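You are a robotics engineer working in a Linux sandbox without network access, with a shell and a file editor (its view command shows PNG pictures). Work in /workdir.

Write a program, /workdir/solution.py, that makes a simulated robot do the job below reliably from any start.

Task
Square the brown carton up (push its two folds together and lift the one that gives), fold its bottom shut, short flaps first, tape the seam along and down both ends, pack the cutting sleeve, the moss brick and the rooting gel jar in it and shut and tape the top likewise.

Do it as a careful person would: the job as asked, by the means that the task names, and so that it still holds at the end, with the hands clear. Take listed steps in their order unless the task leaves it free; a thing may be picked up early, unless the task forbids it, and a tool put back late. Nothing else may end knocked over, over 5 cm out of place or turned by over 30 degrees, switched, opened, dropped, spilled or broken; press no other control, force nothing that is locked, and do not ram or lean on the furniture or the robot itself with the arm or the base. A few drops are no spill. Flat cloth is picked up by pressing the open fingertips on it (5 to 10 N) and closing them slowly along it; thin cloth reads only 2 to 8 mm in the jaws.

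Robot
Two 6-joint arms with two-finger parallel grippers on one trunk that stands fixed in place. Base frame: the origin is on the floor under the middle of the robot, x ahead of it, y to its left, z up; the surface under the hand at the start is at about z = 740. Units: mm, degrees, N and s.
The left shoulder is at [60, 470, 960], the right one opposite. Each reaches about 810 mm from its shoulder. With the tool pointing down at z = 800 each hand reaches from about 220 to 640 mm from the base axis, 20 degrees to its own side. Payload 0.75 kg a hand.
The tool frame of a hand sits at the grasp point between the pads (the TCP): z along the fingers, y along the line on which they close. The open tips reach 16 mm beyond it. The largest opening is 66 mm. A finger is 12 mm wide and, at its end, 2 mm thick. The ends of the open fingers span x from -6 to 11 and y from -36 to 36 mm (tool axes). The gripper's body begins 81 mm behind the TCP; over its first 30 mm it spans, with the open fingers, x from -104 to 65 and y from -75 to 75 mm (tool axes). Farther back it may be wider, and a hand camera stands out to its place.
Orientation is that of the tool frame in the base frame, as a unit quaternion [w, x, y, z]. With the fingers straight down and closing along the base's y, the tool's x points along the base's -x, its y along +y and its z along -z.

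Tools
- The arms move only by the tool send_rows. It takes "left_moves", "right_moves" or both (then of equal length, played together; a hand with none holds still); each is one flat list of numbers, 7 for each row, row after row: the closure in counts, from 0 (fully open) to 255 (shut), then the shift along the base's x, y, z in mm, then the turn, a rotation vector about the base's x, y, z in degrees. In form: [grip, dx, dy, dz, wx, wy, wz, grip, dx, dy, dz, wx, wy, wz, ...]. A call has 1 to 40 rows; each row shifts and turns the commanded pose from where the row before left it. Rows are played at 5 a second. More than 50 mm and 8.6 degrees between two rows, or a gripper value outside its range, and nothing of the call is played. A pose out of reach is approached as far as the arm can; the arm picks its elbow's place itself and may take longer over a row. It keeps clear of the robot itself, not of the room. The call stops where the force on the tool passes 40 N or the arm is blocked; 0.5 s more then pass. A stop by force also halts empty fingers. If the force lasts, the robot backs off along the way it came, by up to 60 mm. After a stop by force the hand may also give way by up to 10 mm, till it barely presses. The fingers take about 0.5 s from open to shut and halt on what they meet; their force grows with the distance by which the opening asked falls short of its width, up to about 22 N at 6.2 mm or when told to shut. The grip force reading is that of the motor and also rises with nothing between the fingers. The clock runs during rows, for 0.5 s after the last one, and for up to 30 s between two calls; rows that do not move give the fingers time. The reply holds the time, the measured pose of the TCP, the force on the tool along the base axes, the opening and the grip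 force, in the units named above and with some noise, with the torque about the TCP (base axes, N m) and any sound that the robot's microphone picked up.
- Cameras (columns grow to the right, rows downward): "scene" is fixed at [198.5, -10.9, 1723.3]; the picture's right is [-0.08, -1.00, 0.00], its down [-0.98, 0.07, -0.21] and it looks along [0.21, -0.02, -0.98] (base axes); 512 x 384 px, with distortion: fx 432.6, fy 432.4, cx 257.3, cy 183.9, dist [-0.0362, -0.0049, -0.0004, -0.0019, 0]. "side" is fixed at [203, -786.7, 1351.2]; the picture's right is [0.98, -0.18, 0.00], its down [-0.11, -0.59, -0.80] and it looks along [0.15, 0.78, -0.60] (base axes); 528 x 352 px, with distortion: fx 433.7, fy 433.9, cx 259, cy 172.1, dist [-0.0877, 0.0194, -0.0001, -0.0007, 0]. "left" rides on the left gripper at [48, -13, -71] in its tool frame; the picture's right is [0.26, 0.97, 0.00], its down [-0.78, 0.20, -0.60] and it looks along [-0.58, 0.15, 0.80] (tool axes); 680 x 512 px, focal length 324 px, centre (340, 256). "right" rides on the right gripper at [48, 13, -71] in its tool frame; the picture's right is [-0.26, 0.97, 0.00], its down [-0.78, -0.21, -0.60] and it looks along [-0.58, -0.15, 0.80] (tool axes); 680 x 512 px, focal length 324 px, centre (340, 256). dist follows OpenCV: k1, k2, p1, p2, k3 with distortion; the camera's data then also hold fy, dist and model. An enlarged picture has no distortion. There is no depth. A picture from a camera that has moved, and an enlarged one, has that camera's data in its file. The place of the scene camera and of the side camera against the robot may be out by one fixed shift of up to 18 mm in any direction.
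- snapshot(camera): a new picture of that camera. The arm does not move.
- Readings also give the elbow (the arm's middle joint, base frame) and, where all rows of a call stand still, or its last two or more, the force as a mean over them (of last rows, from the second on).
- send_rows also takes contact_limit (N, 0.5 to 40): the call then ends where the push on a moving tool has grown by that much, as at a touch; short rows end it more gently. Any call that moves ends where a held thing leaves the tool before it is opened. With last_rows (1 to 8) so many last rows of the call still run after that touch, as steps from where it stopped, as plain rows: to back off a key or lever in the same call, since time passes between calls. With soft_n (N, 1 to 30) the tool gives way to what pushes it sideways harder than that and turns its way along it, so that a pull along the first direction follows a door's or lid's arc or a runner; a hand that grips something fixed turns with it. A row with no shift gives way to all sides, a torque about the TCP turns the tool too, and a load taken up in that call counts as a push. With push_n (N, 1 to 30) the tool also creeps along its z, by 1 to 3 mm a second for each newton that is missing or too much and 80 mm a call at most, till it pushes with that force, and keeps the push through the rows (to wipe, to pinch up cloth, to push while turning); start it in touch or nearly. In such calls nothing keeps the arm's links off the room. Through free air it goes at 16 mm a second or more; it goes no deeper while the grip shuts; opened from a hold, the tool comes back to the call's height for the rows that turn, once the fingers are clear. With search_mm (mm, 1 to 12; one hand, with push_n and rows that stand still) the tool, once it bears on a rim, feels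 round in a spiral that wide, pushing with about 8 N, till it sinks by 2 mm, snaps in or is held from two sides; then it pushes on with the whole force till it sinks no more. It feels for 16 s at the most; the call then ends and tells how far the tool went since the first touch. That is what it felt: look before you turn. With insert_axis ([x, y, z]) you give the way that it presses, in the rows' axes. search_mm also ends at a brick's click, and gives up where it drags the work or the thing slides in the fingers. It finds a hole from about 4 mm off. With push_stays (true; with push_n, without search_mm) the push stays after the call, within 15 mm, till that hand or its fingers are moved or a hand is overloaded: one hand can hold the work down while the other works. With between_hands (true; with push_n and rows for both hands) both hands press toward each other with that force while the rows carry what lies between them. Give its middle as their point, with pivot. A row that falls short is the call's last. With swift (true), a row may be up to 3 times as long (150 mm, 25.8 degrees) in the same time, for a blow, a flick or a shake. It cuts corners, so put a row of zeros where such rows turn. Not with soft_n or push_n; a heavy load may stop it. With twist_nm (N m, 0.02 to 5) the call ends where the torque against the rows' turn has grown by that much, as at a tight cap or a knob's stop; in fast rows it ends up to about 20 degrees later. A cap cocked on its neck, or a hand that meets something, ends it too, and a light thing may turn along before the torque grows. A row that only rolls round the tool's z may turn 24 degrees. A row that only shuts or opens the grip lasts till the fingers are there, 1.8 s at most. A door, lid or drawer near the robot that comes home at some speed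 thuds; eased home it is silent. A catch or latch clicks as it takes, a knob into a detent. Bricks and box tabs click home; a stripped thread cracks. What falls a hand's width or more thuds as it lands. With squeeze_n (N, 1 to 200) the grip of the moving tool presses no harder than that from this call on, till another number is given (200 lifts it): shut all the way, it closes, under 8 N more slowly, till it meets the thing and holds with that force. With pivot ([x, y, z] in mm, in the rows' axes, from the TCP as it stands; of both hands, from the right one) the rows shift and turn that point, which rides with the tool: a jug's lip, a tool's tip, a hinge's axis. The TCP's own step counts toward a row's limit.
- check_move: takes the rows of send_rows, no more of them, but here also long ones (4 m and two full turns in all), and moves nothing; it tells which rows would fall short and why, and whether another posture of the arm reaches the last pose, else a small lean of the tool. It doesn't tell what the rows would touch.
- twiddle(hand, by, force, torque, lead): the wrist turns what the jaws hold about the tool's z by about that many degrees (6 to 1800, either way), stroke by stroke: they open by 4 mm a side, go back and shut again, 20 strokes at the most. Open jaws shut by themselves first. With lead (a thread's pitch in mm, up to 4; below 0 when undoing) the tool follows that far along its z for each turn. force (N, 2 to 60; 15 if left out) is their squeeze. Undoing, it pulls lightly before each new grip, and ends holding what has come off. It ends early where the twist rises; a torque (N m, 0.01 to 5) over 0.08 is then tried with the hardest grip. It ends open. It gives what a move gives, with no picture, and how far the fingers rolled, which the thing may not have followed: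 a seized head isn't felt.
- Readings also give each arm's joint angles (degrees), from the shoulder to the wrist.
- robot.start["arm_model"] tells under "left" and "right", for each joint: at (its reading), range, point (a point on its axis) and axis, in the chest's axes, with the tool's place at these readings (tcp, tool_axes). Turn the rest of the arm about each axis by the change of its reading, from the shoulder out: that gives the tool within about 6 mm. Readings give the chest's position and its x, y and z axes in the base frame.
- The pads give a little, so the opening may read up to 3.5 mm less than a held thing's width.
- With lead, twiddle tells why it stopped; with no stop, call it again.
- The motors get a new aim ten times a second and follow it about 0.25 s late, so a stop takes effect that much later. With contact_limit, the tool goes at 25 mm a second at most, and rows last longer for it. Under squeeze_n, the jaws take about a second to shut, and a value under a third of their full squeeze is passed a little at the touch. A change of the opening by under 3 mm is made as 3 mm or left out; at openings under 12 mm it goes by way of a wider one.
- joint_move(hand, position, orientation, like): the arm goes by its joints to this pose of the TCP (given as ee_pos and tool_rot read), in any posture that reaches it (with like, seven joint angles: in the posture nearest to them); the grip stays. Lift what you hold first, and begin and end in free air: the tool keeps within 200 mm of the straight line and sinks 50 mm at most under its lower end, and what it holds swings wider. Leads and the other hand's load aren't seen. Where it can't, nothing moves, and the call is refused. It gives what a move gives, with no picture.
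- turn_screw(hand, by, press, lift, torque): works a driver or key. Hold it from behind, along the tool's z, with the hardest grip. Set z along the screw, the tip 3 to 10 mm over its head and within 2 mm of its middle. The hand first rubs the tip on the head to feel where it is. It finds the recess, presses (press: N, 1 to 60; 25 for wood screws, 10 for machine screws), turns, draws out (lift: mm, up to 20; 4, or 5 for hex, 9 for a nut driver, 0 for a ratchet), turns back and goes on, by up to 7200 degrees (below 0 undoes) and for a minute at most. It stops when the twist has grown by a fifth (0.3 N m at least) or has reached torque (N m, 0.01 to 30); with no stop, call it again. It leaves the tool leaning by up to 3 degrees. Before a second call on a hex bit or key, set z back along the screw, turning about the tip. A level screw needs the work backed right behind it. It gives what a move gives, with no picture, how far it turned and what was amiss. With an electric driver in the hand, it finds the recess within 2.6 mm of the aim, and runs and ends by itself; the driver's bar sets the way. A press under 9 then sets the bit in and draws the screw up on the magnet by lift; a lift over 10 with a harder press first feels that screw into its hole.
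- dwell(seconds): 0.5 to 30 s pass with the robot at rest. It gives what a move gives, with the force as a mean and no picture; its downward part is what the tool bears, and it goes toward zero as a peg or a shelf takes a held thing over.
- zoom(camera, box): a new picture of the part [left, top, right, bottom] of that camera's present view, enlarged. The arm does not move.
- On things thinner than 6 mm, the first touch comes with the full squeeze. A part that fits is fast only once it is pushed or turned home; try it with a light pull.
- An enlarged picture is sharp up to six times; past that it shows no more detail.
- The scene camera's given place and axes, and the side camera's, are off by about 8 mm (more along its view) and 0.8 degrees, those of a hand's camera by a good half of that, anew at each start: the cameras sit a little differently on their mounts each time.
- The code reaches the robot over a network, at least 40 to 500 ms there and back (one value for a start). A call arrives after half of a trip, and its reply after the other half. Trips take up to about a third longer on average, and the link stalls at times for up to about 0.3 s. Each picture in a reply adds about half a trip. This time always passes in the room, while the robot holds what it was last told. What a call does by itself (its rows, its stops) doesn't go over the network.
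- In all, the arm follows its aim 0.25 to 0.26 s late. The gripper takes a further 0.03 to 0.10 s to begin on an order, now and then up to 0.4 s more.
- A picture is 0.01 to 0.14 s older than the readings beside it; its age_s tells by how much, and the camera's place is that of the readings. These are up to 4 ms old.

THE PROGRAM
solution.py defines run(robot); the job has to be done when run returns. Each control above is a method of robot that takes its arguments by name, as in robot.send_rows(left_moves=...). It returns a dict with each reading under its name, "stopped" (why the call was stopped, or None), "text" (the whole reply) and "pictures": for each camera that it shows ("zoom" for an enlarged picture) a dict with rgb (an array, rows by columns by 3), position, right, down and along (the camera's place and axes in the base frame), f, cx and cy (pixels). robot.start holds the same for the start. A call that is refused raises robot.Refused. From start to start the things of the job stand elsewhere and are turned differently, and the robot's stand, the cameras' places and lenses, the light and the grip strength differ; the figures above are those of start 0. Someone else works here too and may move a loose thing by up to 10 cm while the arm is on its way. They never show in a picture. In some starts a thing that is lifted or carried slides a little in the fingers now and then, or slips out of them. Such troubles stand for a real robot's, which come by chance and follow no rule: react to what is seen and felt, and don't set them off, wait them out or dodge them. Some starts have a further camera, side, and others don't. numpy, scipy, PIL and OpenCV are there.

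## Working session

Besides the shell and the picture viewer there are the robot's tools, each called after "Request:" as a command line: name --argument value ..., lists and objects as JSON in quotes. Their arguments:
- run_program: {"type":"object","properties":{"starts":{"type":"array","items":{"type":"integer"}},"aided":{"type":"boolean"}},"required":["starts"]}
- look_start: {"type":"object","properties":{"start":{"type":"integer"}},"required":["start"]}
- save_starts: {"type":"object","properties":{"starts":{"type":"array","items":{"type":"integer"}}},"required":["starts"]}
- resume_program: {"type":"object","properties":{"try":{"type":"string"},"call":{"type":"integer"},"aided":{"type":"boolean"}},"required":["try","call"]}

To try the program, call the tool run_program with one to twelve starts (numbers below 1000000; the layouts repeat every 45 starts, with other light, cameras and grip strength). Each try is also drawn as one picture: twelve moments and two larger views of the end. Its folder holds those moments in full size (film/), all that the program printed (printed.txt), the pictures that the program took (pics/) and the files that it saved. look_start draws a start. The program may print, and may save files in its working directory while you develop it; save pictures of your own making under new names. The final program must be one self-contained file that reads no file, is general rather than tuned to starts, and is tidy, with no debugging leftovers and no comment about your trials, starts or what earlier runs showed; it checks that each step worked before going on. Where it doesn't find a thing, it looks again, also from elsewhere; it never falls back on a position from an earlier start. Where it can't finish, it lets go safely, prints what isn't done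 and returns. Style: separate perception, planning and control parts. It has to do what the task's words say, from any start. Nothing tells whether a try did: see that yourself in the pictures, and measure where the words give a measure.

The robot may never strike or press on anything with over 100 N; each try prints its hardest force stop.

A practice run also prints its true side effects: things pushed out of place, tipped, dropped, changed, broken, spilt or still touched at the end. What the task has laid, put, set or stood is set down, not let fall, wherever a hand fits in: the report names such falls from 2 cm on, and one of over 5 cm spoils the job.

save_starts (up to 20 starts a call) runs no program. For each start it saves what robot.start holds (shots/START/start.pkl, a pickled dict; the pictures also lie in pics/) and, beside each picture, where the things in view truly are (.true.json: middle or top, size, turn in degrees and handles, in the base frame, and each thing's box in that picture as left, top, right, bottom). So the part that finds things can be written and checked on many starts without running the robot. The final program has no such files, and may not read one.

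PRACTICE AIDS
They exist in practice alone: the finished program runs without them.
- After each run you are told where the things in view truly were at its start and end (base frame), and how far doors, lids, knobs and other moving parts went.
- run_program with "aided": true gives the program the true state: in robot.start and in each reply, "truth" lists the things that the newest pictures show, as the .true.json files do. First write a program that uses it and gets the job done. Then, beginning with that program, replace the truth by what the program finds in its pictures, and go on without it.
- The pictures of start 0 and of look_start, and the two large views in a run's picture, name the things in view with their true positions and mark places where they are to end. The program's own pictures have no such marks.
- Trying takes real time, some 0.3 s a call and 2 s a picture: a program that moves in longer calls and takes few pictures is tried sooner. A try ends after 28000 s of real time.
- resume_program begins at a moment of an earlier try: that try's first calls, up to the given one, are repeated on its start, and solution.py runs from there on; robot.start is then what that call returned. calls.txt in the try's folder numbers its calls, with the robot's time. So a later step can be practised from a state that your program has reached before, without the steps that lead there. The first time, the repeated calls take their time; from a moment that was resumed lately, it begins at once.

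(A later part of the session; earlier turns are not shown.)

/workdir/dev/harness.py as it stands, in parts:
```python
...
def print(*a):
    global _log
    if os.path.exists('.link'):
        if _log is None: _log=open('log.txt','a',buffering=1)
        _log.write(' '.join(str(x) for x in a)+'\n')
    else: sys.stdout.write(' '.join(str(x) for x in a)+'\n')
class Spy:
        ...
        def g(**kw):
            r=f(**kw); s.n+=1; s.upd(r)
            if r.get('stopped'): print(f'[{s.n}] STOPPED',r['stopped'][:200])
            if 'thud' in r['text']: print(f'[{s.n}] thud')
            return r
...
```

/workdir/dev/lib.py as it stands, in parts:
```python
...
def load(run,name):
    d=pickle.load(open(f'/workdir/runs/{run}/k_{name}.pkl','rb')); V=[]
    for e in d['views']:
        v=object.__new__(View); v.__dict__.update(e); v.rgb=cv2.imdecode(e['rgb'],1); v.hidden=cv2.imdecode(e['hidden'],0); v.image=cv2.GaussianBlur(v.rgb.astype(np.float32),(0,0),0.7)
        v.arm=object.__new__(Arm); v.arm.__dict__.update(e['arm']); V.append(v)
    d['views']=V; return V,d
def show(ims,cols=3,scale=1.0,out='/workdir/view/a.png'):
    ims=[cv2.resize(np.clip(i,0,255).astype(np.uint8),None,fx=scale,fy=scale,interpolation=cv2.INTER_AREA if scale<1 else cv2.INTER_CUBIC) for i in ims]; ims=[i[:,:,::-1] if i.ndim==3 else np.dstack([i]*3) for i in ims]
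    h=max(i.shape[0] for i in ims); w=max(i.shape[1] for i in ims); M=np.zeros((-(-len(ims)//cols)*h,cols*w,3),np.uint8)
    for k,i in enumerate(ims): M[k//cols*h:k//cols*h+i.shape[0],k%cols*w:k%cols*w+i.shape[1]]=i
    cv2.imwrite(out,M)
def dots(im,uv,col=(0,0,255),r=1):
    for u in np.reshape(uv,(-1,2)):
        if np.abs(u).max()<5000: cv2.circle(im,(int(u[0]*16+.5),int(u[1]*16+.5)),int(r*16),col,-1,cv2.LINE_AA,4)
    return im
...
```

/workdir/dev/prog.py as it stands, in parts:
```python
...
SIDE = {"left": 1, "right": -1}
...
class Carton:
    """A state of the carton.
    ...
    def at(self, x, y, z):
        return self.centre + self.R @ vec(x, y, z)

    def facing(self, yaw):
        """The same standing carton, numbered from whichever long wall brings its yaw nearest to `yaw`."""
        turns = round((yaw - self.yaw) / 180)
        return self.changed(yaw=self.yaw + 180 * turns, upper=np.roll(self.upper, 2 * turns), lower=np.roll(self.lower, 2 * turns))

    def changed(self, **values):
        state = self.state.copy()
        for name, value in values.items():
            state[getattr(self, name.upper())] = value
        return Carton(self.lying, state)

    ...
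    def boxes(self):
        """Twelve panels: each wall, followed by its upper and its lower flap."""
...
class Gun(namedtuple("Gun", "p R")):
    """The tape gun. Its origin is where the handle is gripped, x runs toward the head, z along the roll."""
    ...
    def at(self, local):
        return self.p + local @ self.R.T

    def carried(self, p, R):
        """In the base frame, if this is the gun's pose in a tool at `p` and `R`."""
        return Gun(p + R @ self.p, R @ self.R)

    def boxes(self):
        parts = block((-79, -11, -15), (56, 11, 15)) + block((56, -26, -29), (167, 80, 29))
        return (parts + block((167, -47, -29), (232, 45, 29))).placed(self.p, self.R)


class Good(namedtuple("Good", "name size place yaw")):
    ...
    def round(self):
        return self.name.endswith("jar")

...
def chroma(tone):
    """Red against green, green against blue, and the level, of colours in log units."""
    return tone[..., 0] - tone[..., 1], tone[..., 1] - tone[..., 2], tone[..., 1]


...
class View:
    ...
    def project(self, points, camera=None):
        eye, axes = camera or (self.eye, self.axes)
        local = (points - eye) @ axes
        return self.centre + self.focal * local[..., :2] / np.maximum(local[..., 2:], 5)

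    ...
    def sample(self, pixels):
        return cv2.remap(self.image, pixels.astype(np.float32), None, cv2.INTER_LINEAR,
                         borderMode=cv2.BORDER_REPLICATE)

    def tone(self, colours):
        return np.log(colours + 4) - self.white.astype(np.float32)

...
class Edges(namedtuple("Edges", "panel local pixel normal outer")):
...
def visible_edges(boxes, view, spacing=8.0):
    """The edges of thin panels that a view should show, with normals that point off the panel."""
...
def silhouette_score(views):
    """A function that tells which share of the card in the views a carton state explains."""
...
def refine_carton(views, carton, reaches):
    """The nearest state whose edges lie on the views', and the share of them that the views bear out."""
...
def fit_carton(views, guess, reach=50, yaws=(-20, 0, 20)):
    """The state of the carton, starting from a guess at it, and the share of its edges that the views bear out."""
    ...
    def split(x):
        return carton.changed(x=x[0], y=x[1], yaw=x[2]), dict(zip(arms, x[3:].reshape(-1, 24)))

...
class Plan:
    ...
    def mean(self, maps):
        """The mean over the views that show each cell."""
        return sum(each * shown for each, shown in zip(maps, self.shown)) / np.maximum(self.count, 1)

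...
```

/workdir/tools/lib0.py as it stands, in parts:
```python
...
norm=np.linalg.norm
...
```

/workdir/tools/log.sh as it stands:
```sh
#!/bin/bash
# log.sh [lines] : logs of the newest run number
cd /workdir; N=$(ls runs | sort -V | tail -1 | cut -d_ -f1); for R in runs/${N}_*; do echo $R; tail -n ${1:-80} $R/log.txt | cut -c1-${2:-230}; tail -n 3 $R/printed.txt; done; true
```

```bash
cd /workdir && tools/log.sh 150 170 | grep -v "^\[[0-9]*\]  |"
```

```text
runs/080_start21
## tape_half
[715] gun gripped l lag [-1.1  0.7  3.8] w 66.0 r lag [-1.5 -0.9 -1.2] w 21.8
[719] held [ 2.3 -1.  16. ] roller [ 39.4 -34.8 229.5] x [17.1 -0.8 98.5] w 21.7 tilt 62
[723] held [ 2.1 -1.8 16. ] roller [ 40.8 -33.6 229.6] x [17.9  0.1 98.4] w 21.7 tilt 63
[728] held l lag [ 6.2 -5.  21.4] w 42.7 r lag [-2.   0.6 -3.5] w 21.7
[734] held [ 3.2 -0.5 13.6] roller [ 40.  -33.6 227.3] x [17.  -0.5 98.6] w 21.7 tilt 90
[739] along ['rip', 'rip', 'rip', 'rip'] l lag [ 6.6 -5.1 20.9] w 42.7 r lag [-3.1 -1.9  8.1] w 21.7
[742] held [ 2.7 -0.4 15.3] roller [ 41.4 -34.6 228.5] x [17.9 -1.  98.4] w 21.7 tilt 90
[744] down ['rip', 'rip'] l lag [ 6.6 -5.  20.7] w 42.7 r lag [-0.8 -6.   8.1] w 21.7
[747] held [ 2.6 -0.3 14.6] roller [ 40.1 -37.7 227.4] x [17.4 -2.5 98.5] w 21.7 tilt 90
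[749] tear ['snap'] l lag [ 6.6 -5.  20.7] w 42.7 r lag [-3.1 -1.1  6.2] w 21.7
[752] held [ 2.1 -0.4 14.2] roller [ 41.8 -38.  226.6] x [18.4 -2.6 98.3] w 21.7 tilt 90
[758] held [ 1.8 -2.  16. ] roller [ 38.9 -39.5 228.9] x [17.1 -2.5 98.5] w 21.7 tilt 62
[763] gun back [ 311.7 -621.   769. ] | TRUE batf=90 carton[297, -11, 792] y92 t90 ftf=91 ltf=94 gun[379, -572, 769] y30 t0 rbof=97 rtf=96
[768] TRUE [372.9 -10.1 792.   91.9  89.4] [90.3 95.5 90.6 94.1] ERR [0.6 0.  0.9 0.1 0. ] [ 0.1 -5.5 -0.2 -4.1] 0.7
== saved 15 call 768 t 192
## about
[780] TRUE [369.1 -16.4 792.  135.9  89.4] [90.3 95.5 90.6 94. ] ERR [ 0.6 -1.6 -0.2 -0.5  0. ] [ 0.2 -5.5  0.4 -4. ] 0.66
[792] TRUE [376.2 -14.1 792.  188.9  89.2] [90.3 95.2 90.6 93.8] ERR [-0.7 -0.9  1.4  0.4  0. ] [ 1.4 -5.2 -0.5 -3.8] 0.63
[805] TRUE [369.7 -16.  792.  225.9  89.2] [90.3 95.  90.6 93.7] ERR [ 0.5 -0.6  1.7 -0.3  0. ] [ 1.3 -5.   0.1 -3.7] 0.74
[818] TRUE [374.5 -14.6 792.  270.9  89.4] [90.3 94.8 90.6 93.5] ERR [-0.1 -0.3  1.1 -0.7  0. ] [ 1.8 -4.8  0.1 -3.5] 0.66
== saved 16 call 818 t 320
## tape_half
[829] gun gripped l lag [ 2.3 -1.1 -1.3] w 65.9 r lag [-0.4  0.4 -0.7] w 22.0
[833] held [ 2.6 -0.9 15.2] roller [ 43.2 -35.  228. ] x [18.7 -1.  98.2] w 21.7 tilt 62
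[837] held [ 3.  -0.2 14.4] roller [ 41.8 -33.1 227.7] x [17.9 -0.4 98.4] w 21.7 tilt 63
[845] held l lag [ 6.1 -6.1 21. ] w 41.8 r lag [ 0.6 -0.8 -4.2] w 21.7
[852] held [ 3.1 -0.1 13.1] roller [ 43.3 -32.9 226.2] x [18.5 -0.4 98.3] w 21.7 tilt 90
[857] along ['rip', 'rip', 'rip', 'rip'] l lag [ 6.6 -7.1 20.8] w 41.8 r lag [ 0.3 -0.3  6.4] w 21.7
[860] held [ 3.4 -0.2 13.8] roller [ 43.4 -37.8 226.2] x [18.5 -2.6 98.2] w 21.7 tilt 90
[862] down ['rip', 'rip'] l lag [ 6.7 -7.2 21. ] w 41.8 r lag [ 2.6 -6.   5.4] w 21.7
[865] held [ 3.8 -0.  13.6] roller [ 42.  -37.1 226.4] x [17.7 -2.3 98.4] w 21.7 tilt 90
[867] tear ['snap'] l lag [ 6.7 -7.2 21. ] w 41.8 r lag [-1.3 -0.9  3.6] w 21.7
[870] held [ 2.7  0.2 13.5] roller [ 41.  -40.6 225.5] x [17.7 -4.1 98.3] w 21.7 tilt 90
[876] held [ 2.4 -1.7 14.6] roller [ 41.2 -40.7 226.9] x [18.  -3.2 98.3] w 21.7 tilt 62
[881] gun back [ 315.8 -626.6  769. ] | TRUE batf=91 carton[457, 4, 792] y-85 t90 ftf=90 ltf=94 gun[382, -575, 769] y31 t0 rbof=96 rtf=93
[886] TRUE [379.7  -3.1 792.  274.9  89.5] [90.6 93.4 90.5 94.4] ERR [ 0.6  0.   0.5 -0.8  0. ] [-0.8 -3.4 -1.  -4.4] 0.61
== saved 17 call 886 t 505
```

```bash
cd /workdir/dev && python - <<'E'
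from lib import *
ims=[]
for n in ('g734','g742','g747','g752'):
    V,d=load('080_start21',n); v=V[1]; im=v.rgb.copy(); G=Gun(*d['held']).carried(*d['tool'])
    for b in Gun.RED: dots(im,v.project(G.at(b)),(0,0,255),1)
    for b in Gun.ORANGE: dots(im,v.project(G.at(b)),(0,255,0),1)
    ims.append(im)
V,d=load('080_start21','o886'); ims+=[v.rgb for v in V]
show(ims,2,0.9)
E
```

```text
(no output)
```

View /workdir/view/a.png

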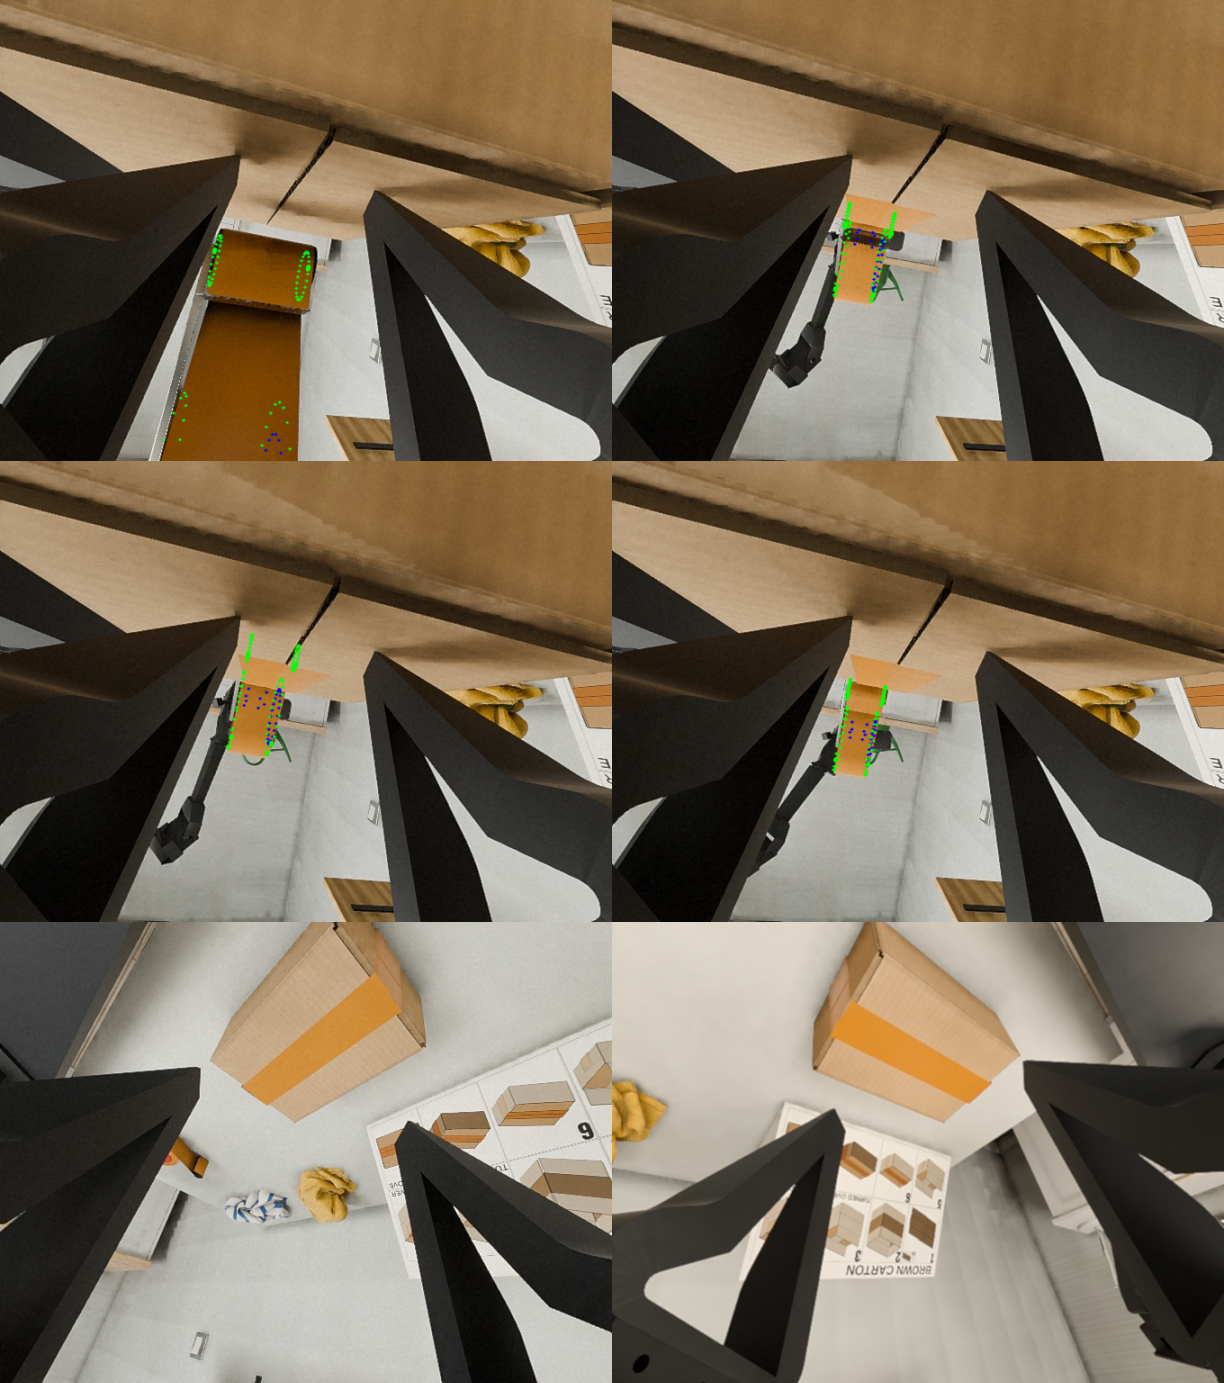

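```bash
cd /workdir/dev && cat > t_tape.py <<'E'
from lib import *
ims=[]
for run,n in (('080_start21','o768'),('080_start21','o886'),('074_start21','o384'),('074_start21','o495')):
    V,d=load(run,n); c,s=fit_carton(V,Carton(*d['guess'])); c=c.facing(90)
    for v in V:
        side=SIDE[v.arm.hand]; A=np.arange(-60,61.); top=np.array([[c.at(side*u,y,52.25) for y in A] for u in np.arange(-110,110.)]); wall=np.array([[c.at(side*113.5,y,z) for y in A] for z in np.arange(52,-50.,-1)])
        im=v.sample(v.project(np.vstack([top,wall]))); T=v.tone(im); u_,v_,l=chroma(T); ims+=[im,np.dstack([(u_+v_)*160]*3)]
        sat=u_+v_; D=sat[:,45:76].mean(1)-np.r_[sat[:,10:26].T,sat[:,95:111].T].mean(0); print(n,v.arm.hand,(D[2::10]*100).round().astype(int))
show(ims,8,1.3)
E
python t_tape.py
```

```text
o768 left [90 75 75 76 78 80 84 85 86 87 87 89 88  3 -1  0  0  0  0  0  0  1 -2  3  4  5  7  5  4  0 -2  7]
o768 right [ -1  -1   0   0   0  -1   0  -1  -2  36  95  93  89  89  92  97 100 100 103 105 106 109  30 -16 -20 -22 -19 -24 -28 -31 -31  -6]
o886 left [91 77 78 80 81 83 85 87 87 87 88 87 87 86 86 87 88 87 89 89 94 97 28  3 -1 -3 -1 -2 -3 -7 -8  3]
o886 right [113 110 106 103 102 103 102 101  98  95  92  90  89  90  93  99 101 104 105 107 108 111  26 -21 -25 -28 -24 -28 -32 -34 -34  -9]
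o384 left [81 68 69 70 72 73 74 73 72 74 74 74 73  5  0  0  1  1  0 -1 -1  0 -4 -1  0  1  1  1  1  1  0  0]
o384 right [-13   0  -1  -1   0   0   1   0  -1  23  86  87  87  89  91  93  95  97  99  97  98  97  22 -15 -20 -22 -23 -25 -16  -1  -1  -2]
o495 left [80 67 67 69 71 72 72 73 73 72 73 73 73 72 74 75 77 78 78 76 78 80 20 -3 -4 -5 -6 -8 -2 -1 -2 -3]
o495 right [ 81 105 104 104 105 105 102  99  95  92  89  87  87  88  90  92  94  97  97  97  97  96  27 -14 -19 -21 -21 -23 -14  -1   0   0]
```

View /workdir/view/a.png

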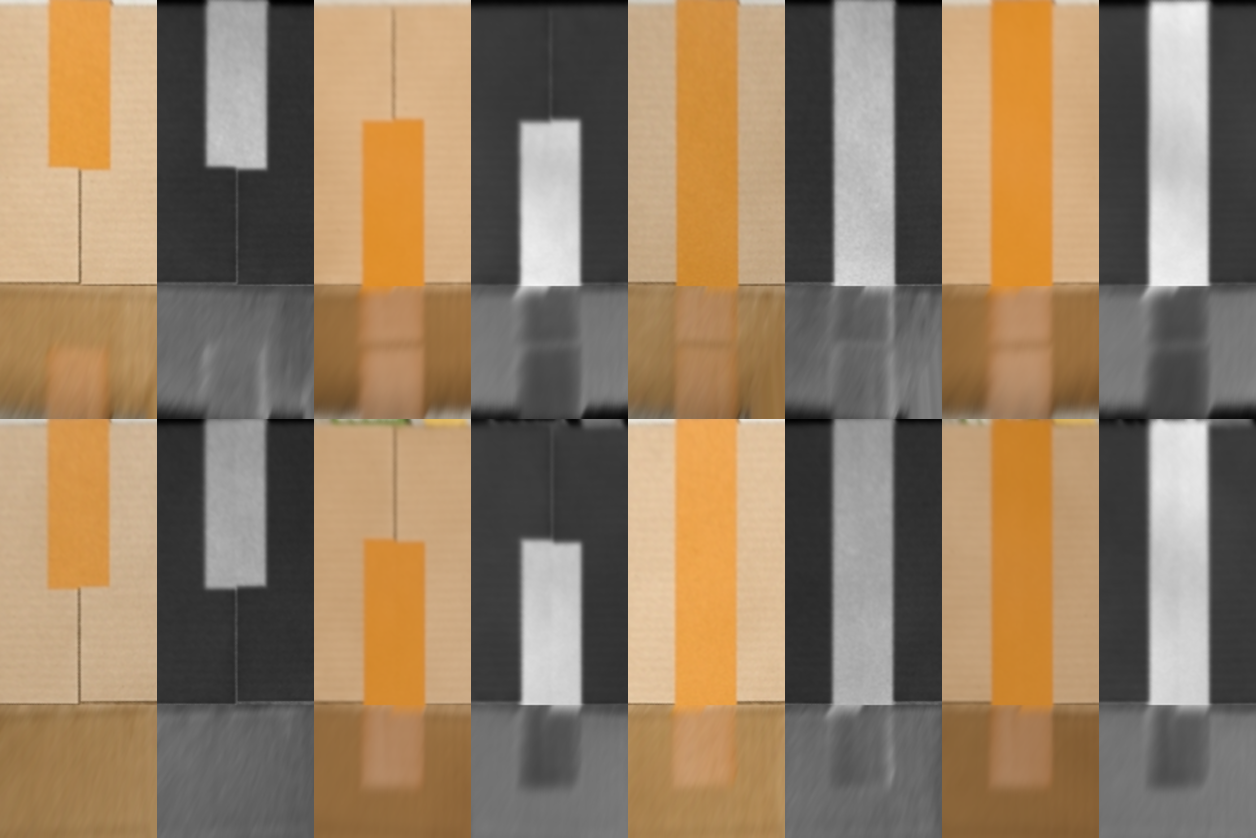

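```bash
cd /workdir/dev && cat > t_hov.py <<'E'
from lib import *
ims=[]
for f in sorted(sum([glob.glob(f'/workdir/runs/{r}*/k_h*.pkl') for r in sys.argv[1:]],[])):
    run,name=f.split('/')[-2],f.split('/')[-1][2:-4]; V,d=load(run,name); g=Carton(*d['guess']); o=[]
    sc=silhouette_score(V)
    for sh in ((0,0),(10,0),(0,10),(25,0),(0,25),(60,40)):
        h=g.changed(x=g.place[0]+sh[0],y=g.place[1]+sh[1]); c,s=refine_carton(V,h,(6,4)); o.append('%.0f/%.2f/%.2f'%(norm((c.place-h.place)[:2]),s,sc(h)))
    print(run[:3],name,g.yaw.round(),g.upper.round(),*o)
    for v in V:
        im=v.rgb.copy(); dots(im,visible_edges(g.boxes(),v).pixel,(0,0,255),2); ims.append(im)
show(ims[:24],6,0.3)
E
python t_hov.py 076 077 080 074 2>&1 | cut -c1-170
```

```text
074 h345 90.0 [ 54. 100.  54. 100.] 0/0.39/0.63 3/0.11/0.53 4/0.34/0.64 5/0.05/0.35 3/0.38/0.62 4/0.22/0.11
074 h388 90.0 [ 91. 101.  91. 106.] 2/0.58/0.89 1/0.33/0.88 4/0.23/0.85 3/0.38/0.83 2/0.27/0.79 5/0.02/0.53
074 h401 137.0 [ 91. 101.  91. 106.] 3/0.45/0.92 5/0.27/0.90 8/0.18/0.91 3/0.26/0.84 16/0.20/0.88 10/0.21/0.53
074 h412 190.0 [ 91. 100.  91. 105.] 7/0.55/0.95 3/0.46/0.94 7/0.16/0.92 2/0.43/0.91 6/0.17/0.86 1/0.09/0.80
074 h425 227.0 [ 91. 100.  91. 105.] 1/0.65/0.91 4/0.16/0.85 2/0.14/0.88 3/0.07/0.77 2/0.10/0.83 7/0.21/0.43
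074 h456 270.0 [ 91. 100.  91. 105.] 2/0.50/0.66 0/0.14/0.57 7/0.41/0.66 2/0.18/0.43 0/0.28/0.64 1/0.01/0.18
076 h500 270.0 [ 91. 103.  91. 102.] 2/0.83/0.41 4/0.33/0.36 0/0.00/0.35 1/0.11/0.25 0/0.00/0.24 0/0.00/0.06
076 h513 -90.0 [91. 90. 86. 90.] 2/0.63/0.83 3/0.27/0.81 0/0.00/0.80 1/0.08/0.79 0/0.00/0.73 0/0.00/0.71
076 h527 92.0 [ 0. -0.  1.  0.] 2/0.35/0.89 2/0.27/0.87 0/0.04/0.83 2/0.22/0.84 0/0.00/0.73 4/0.01/0.62
077 h525 92.0 [ 0. -0.  1.  0.] 3/0.35/0.88 1/0.25/0.86 1/0.04/0.83 2/0.22/0.84 2/0.04/0.73 10/0.02/0.62
077 h626 92.0 [ 0. -0.  1.  0.] 2/0.86/0.56 12/0.88/0.55 2/0.06/0.52 2/0.22/0.53 5/0.08/0.42 5/0.06/0.35
077 h642 92.0 [ 0. 93.  1. 93.] 4/0.34/0.88 2/0.26/0.87 4/0.11/0.82 4/0.24/0.84 3/0.05/0.72 5/0.04/0.55
077 h655 45.0 [ 0. 93.  1. 93.] 3/0.82/0.90 2/0.18/0.87 0/0.00/0.87 0/0.00/0.81 0/0.00/0.81 1/0.03/0.73
077 h667 -1.0 [ 2. 93.  2. 93.] 1/0.95/0.93 10/0.67/0.91 7/0.10/0.86 5/0.43/0.89 0/0.00/0.75 2/0.06/0.54
077 h682 -1.0 [53. 93. 54. 93.] 3/0.61/0.95 6/0.70/0.94 0/0.00/0.91 2/0.58/0.92 0/0.00/0.83 1/0.02/0.78
077 h694 45.0 [53. 93. 53. 93.] 1/0.24/0.87 5/0.11/0.80 7/0.16/0.84 3/0.03/0.67 3/0.10/0.78 3/0.01/0.06
080 h725 91.0 [53. 93. 53. 93.] 8/0.38/0.57 9/0.19/0.53 4/0.41/0.57 7/0.03/0.34 3/0.36/0.58 5/0.17/0.05
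080 h772 92.0 [90. 90. 90. 90.] 1/0.53/0.85 6/0.26/0.84 1/0.29/0.80 2/0.28/0.81 2/0.23/0.73 4/0.03/0.49
080 h784 135.0 [91. 90. 91. 90.] 5/0.41/0.91 2/0.09/0.87 4/0.10/0.88 1/0.15/0.80 10/0.12/0.83 5/0.17/0.40
080 h797 189.0 [92. 90. 90. 90.] 15/0.61/0.96 6/0.43/0.95 15/0.24/0.91 3/0.36/0.93 9/0.31/0.84 5/0.14/0.81
080 h810 226.0 [92. 90. 91. 90.] 1/0.57/0.84 7/0.24/0.79 6/0.31/0.82 1/0.11/0.69 1/0.11/0.75 3/0.05/0.19
080 h842 270.0 [92. 90. 91. 90.] 3/0.39/0.63 2/0.14/0.55 7/0.49/0.63 1/0.19/0.42 0/0.32/0.61 0/0.00/0.13
```

View /workdir/view/a.png

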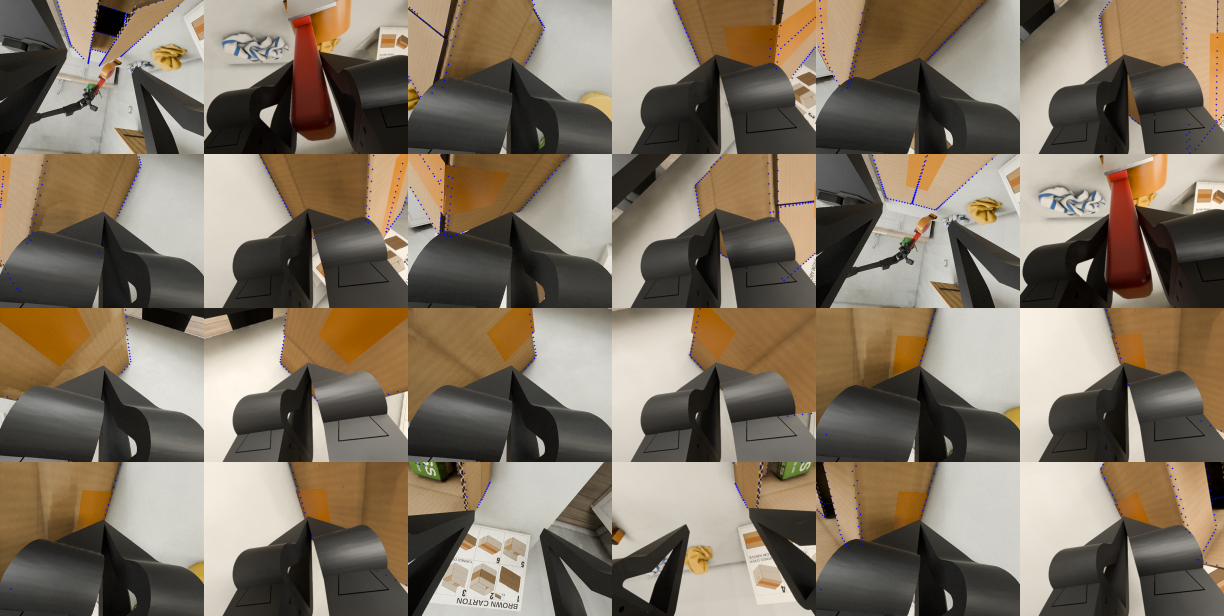

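```bash
cd /workdir/dev && ls ../runs/077_start21/ | grep "k_in\|k_over" | tr '\n' ' '; python - <<'E'
from lib import *
ims=[]
fs=sorted(glob.glob('/workdir/runs/077_start21/k_over*'))+sorted(glob.glob('/workdir/runs/077_start21/k_in*'))
for f in fs: ims.append(load('077_start21',f.split('k_')[-1][:-4])[0][0].rgb)
for n in ('o564','o590','o621'): ims.append(load('077_start21',n)[0][0].rgb)
show(ims,3,0.6)
E
```

```text
k_in557.pkl k_in583.pkl k_in614.pkl k_over547.pkl k_over573.pkl k_over604.pkl 
```

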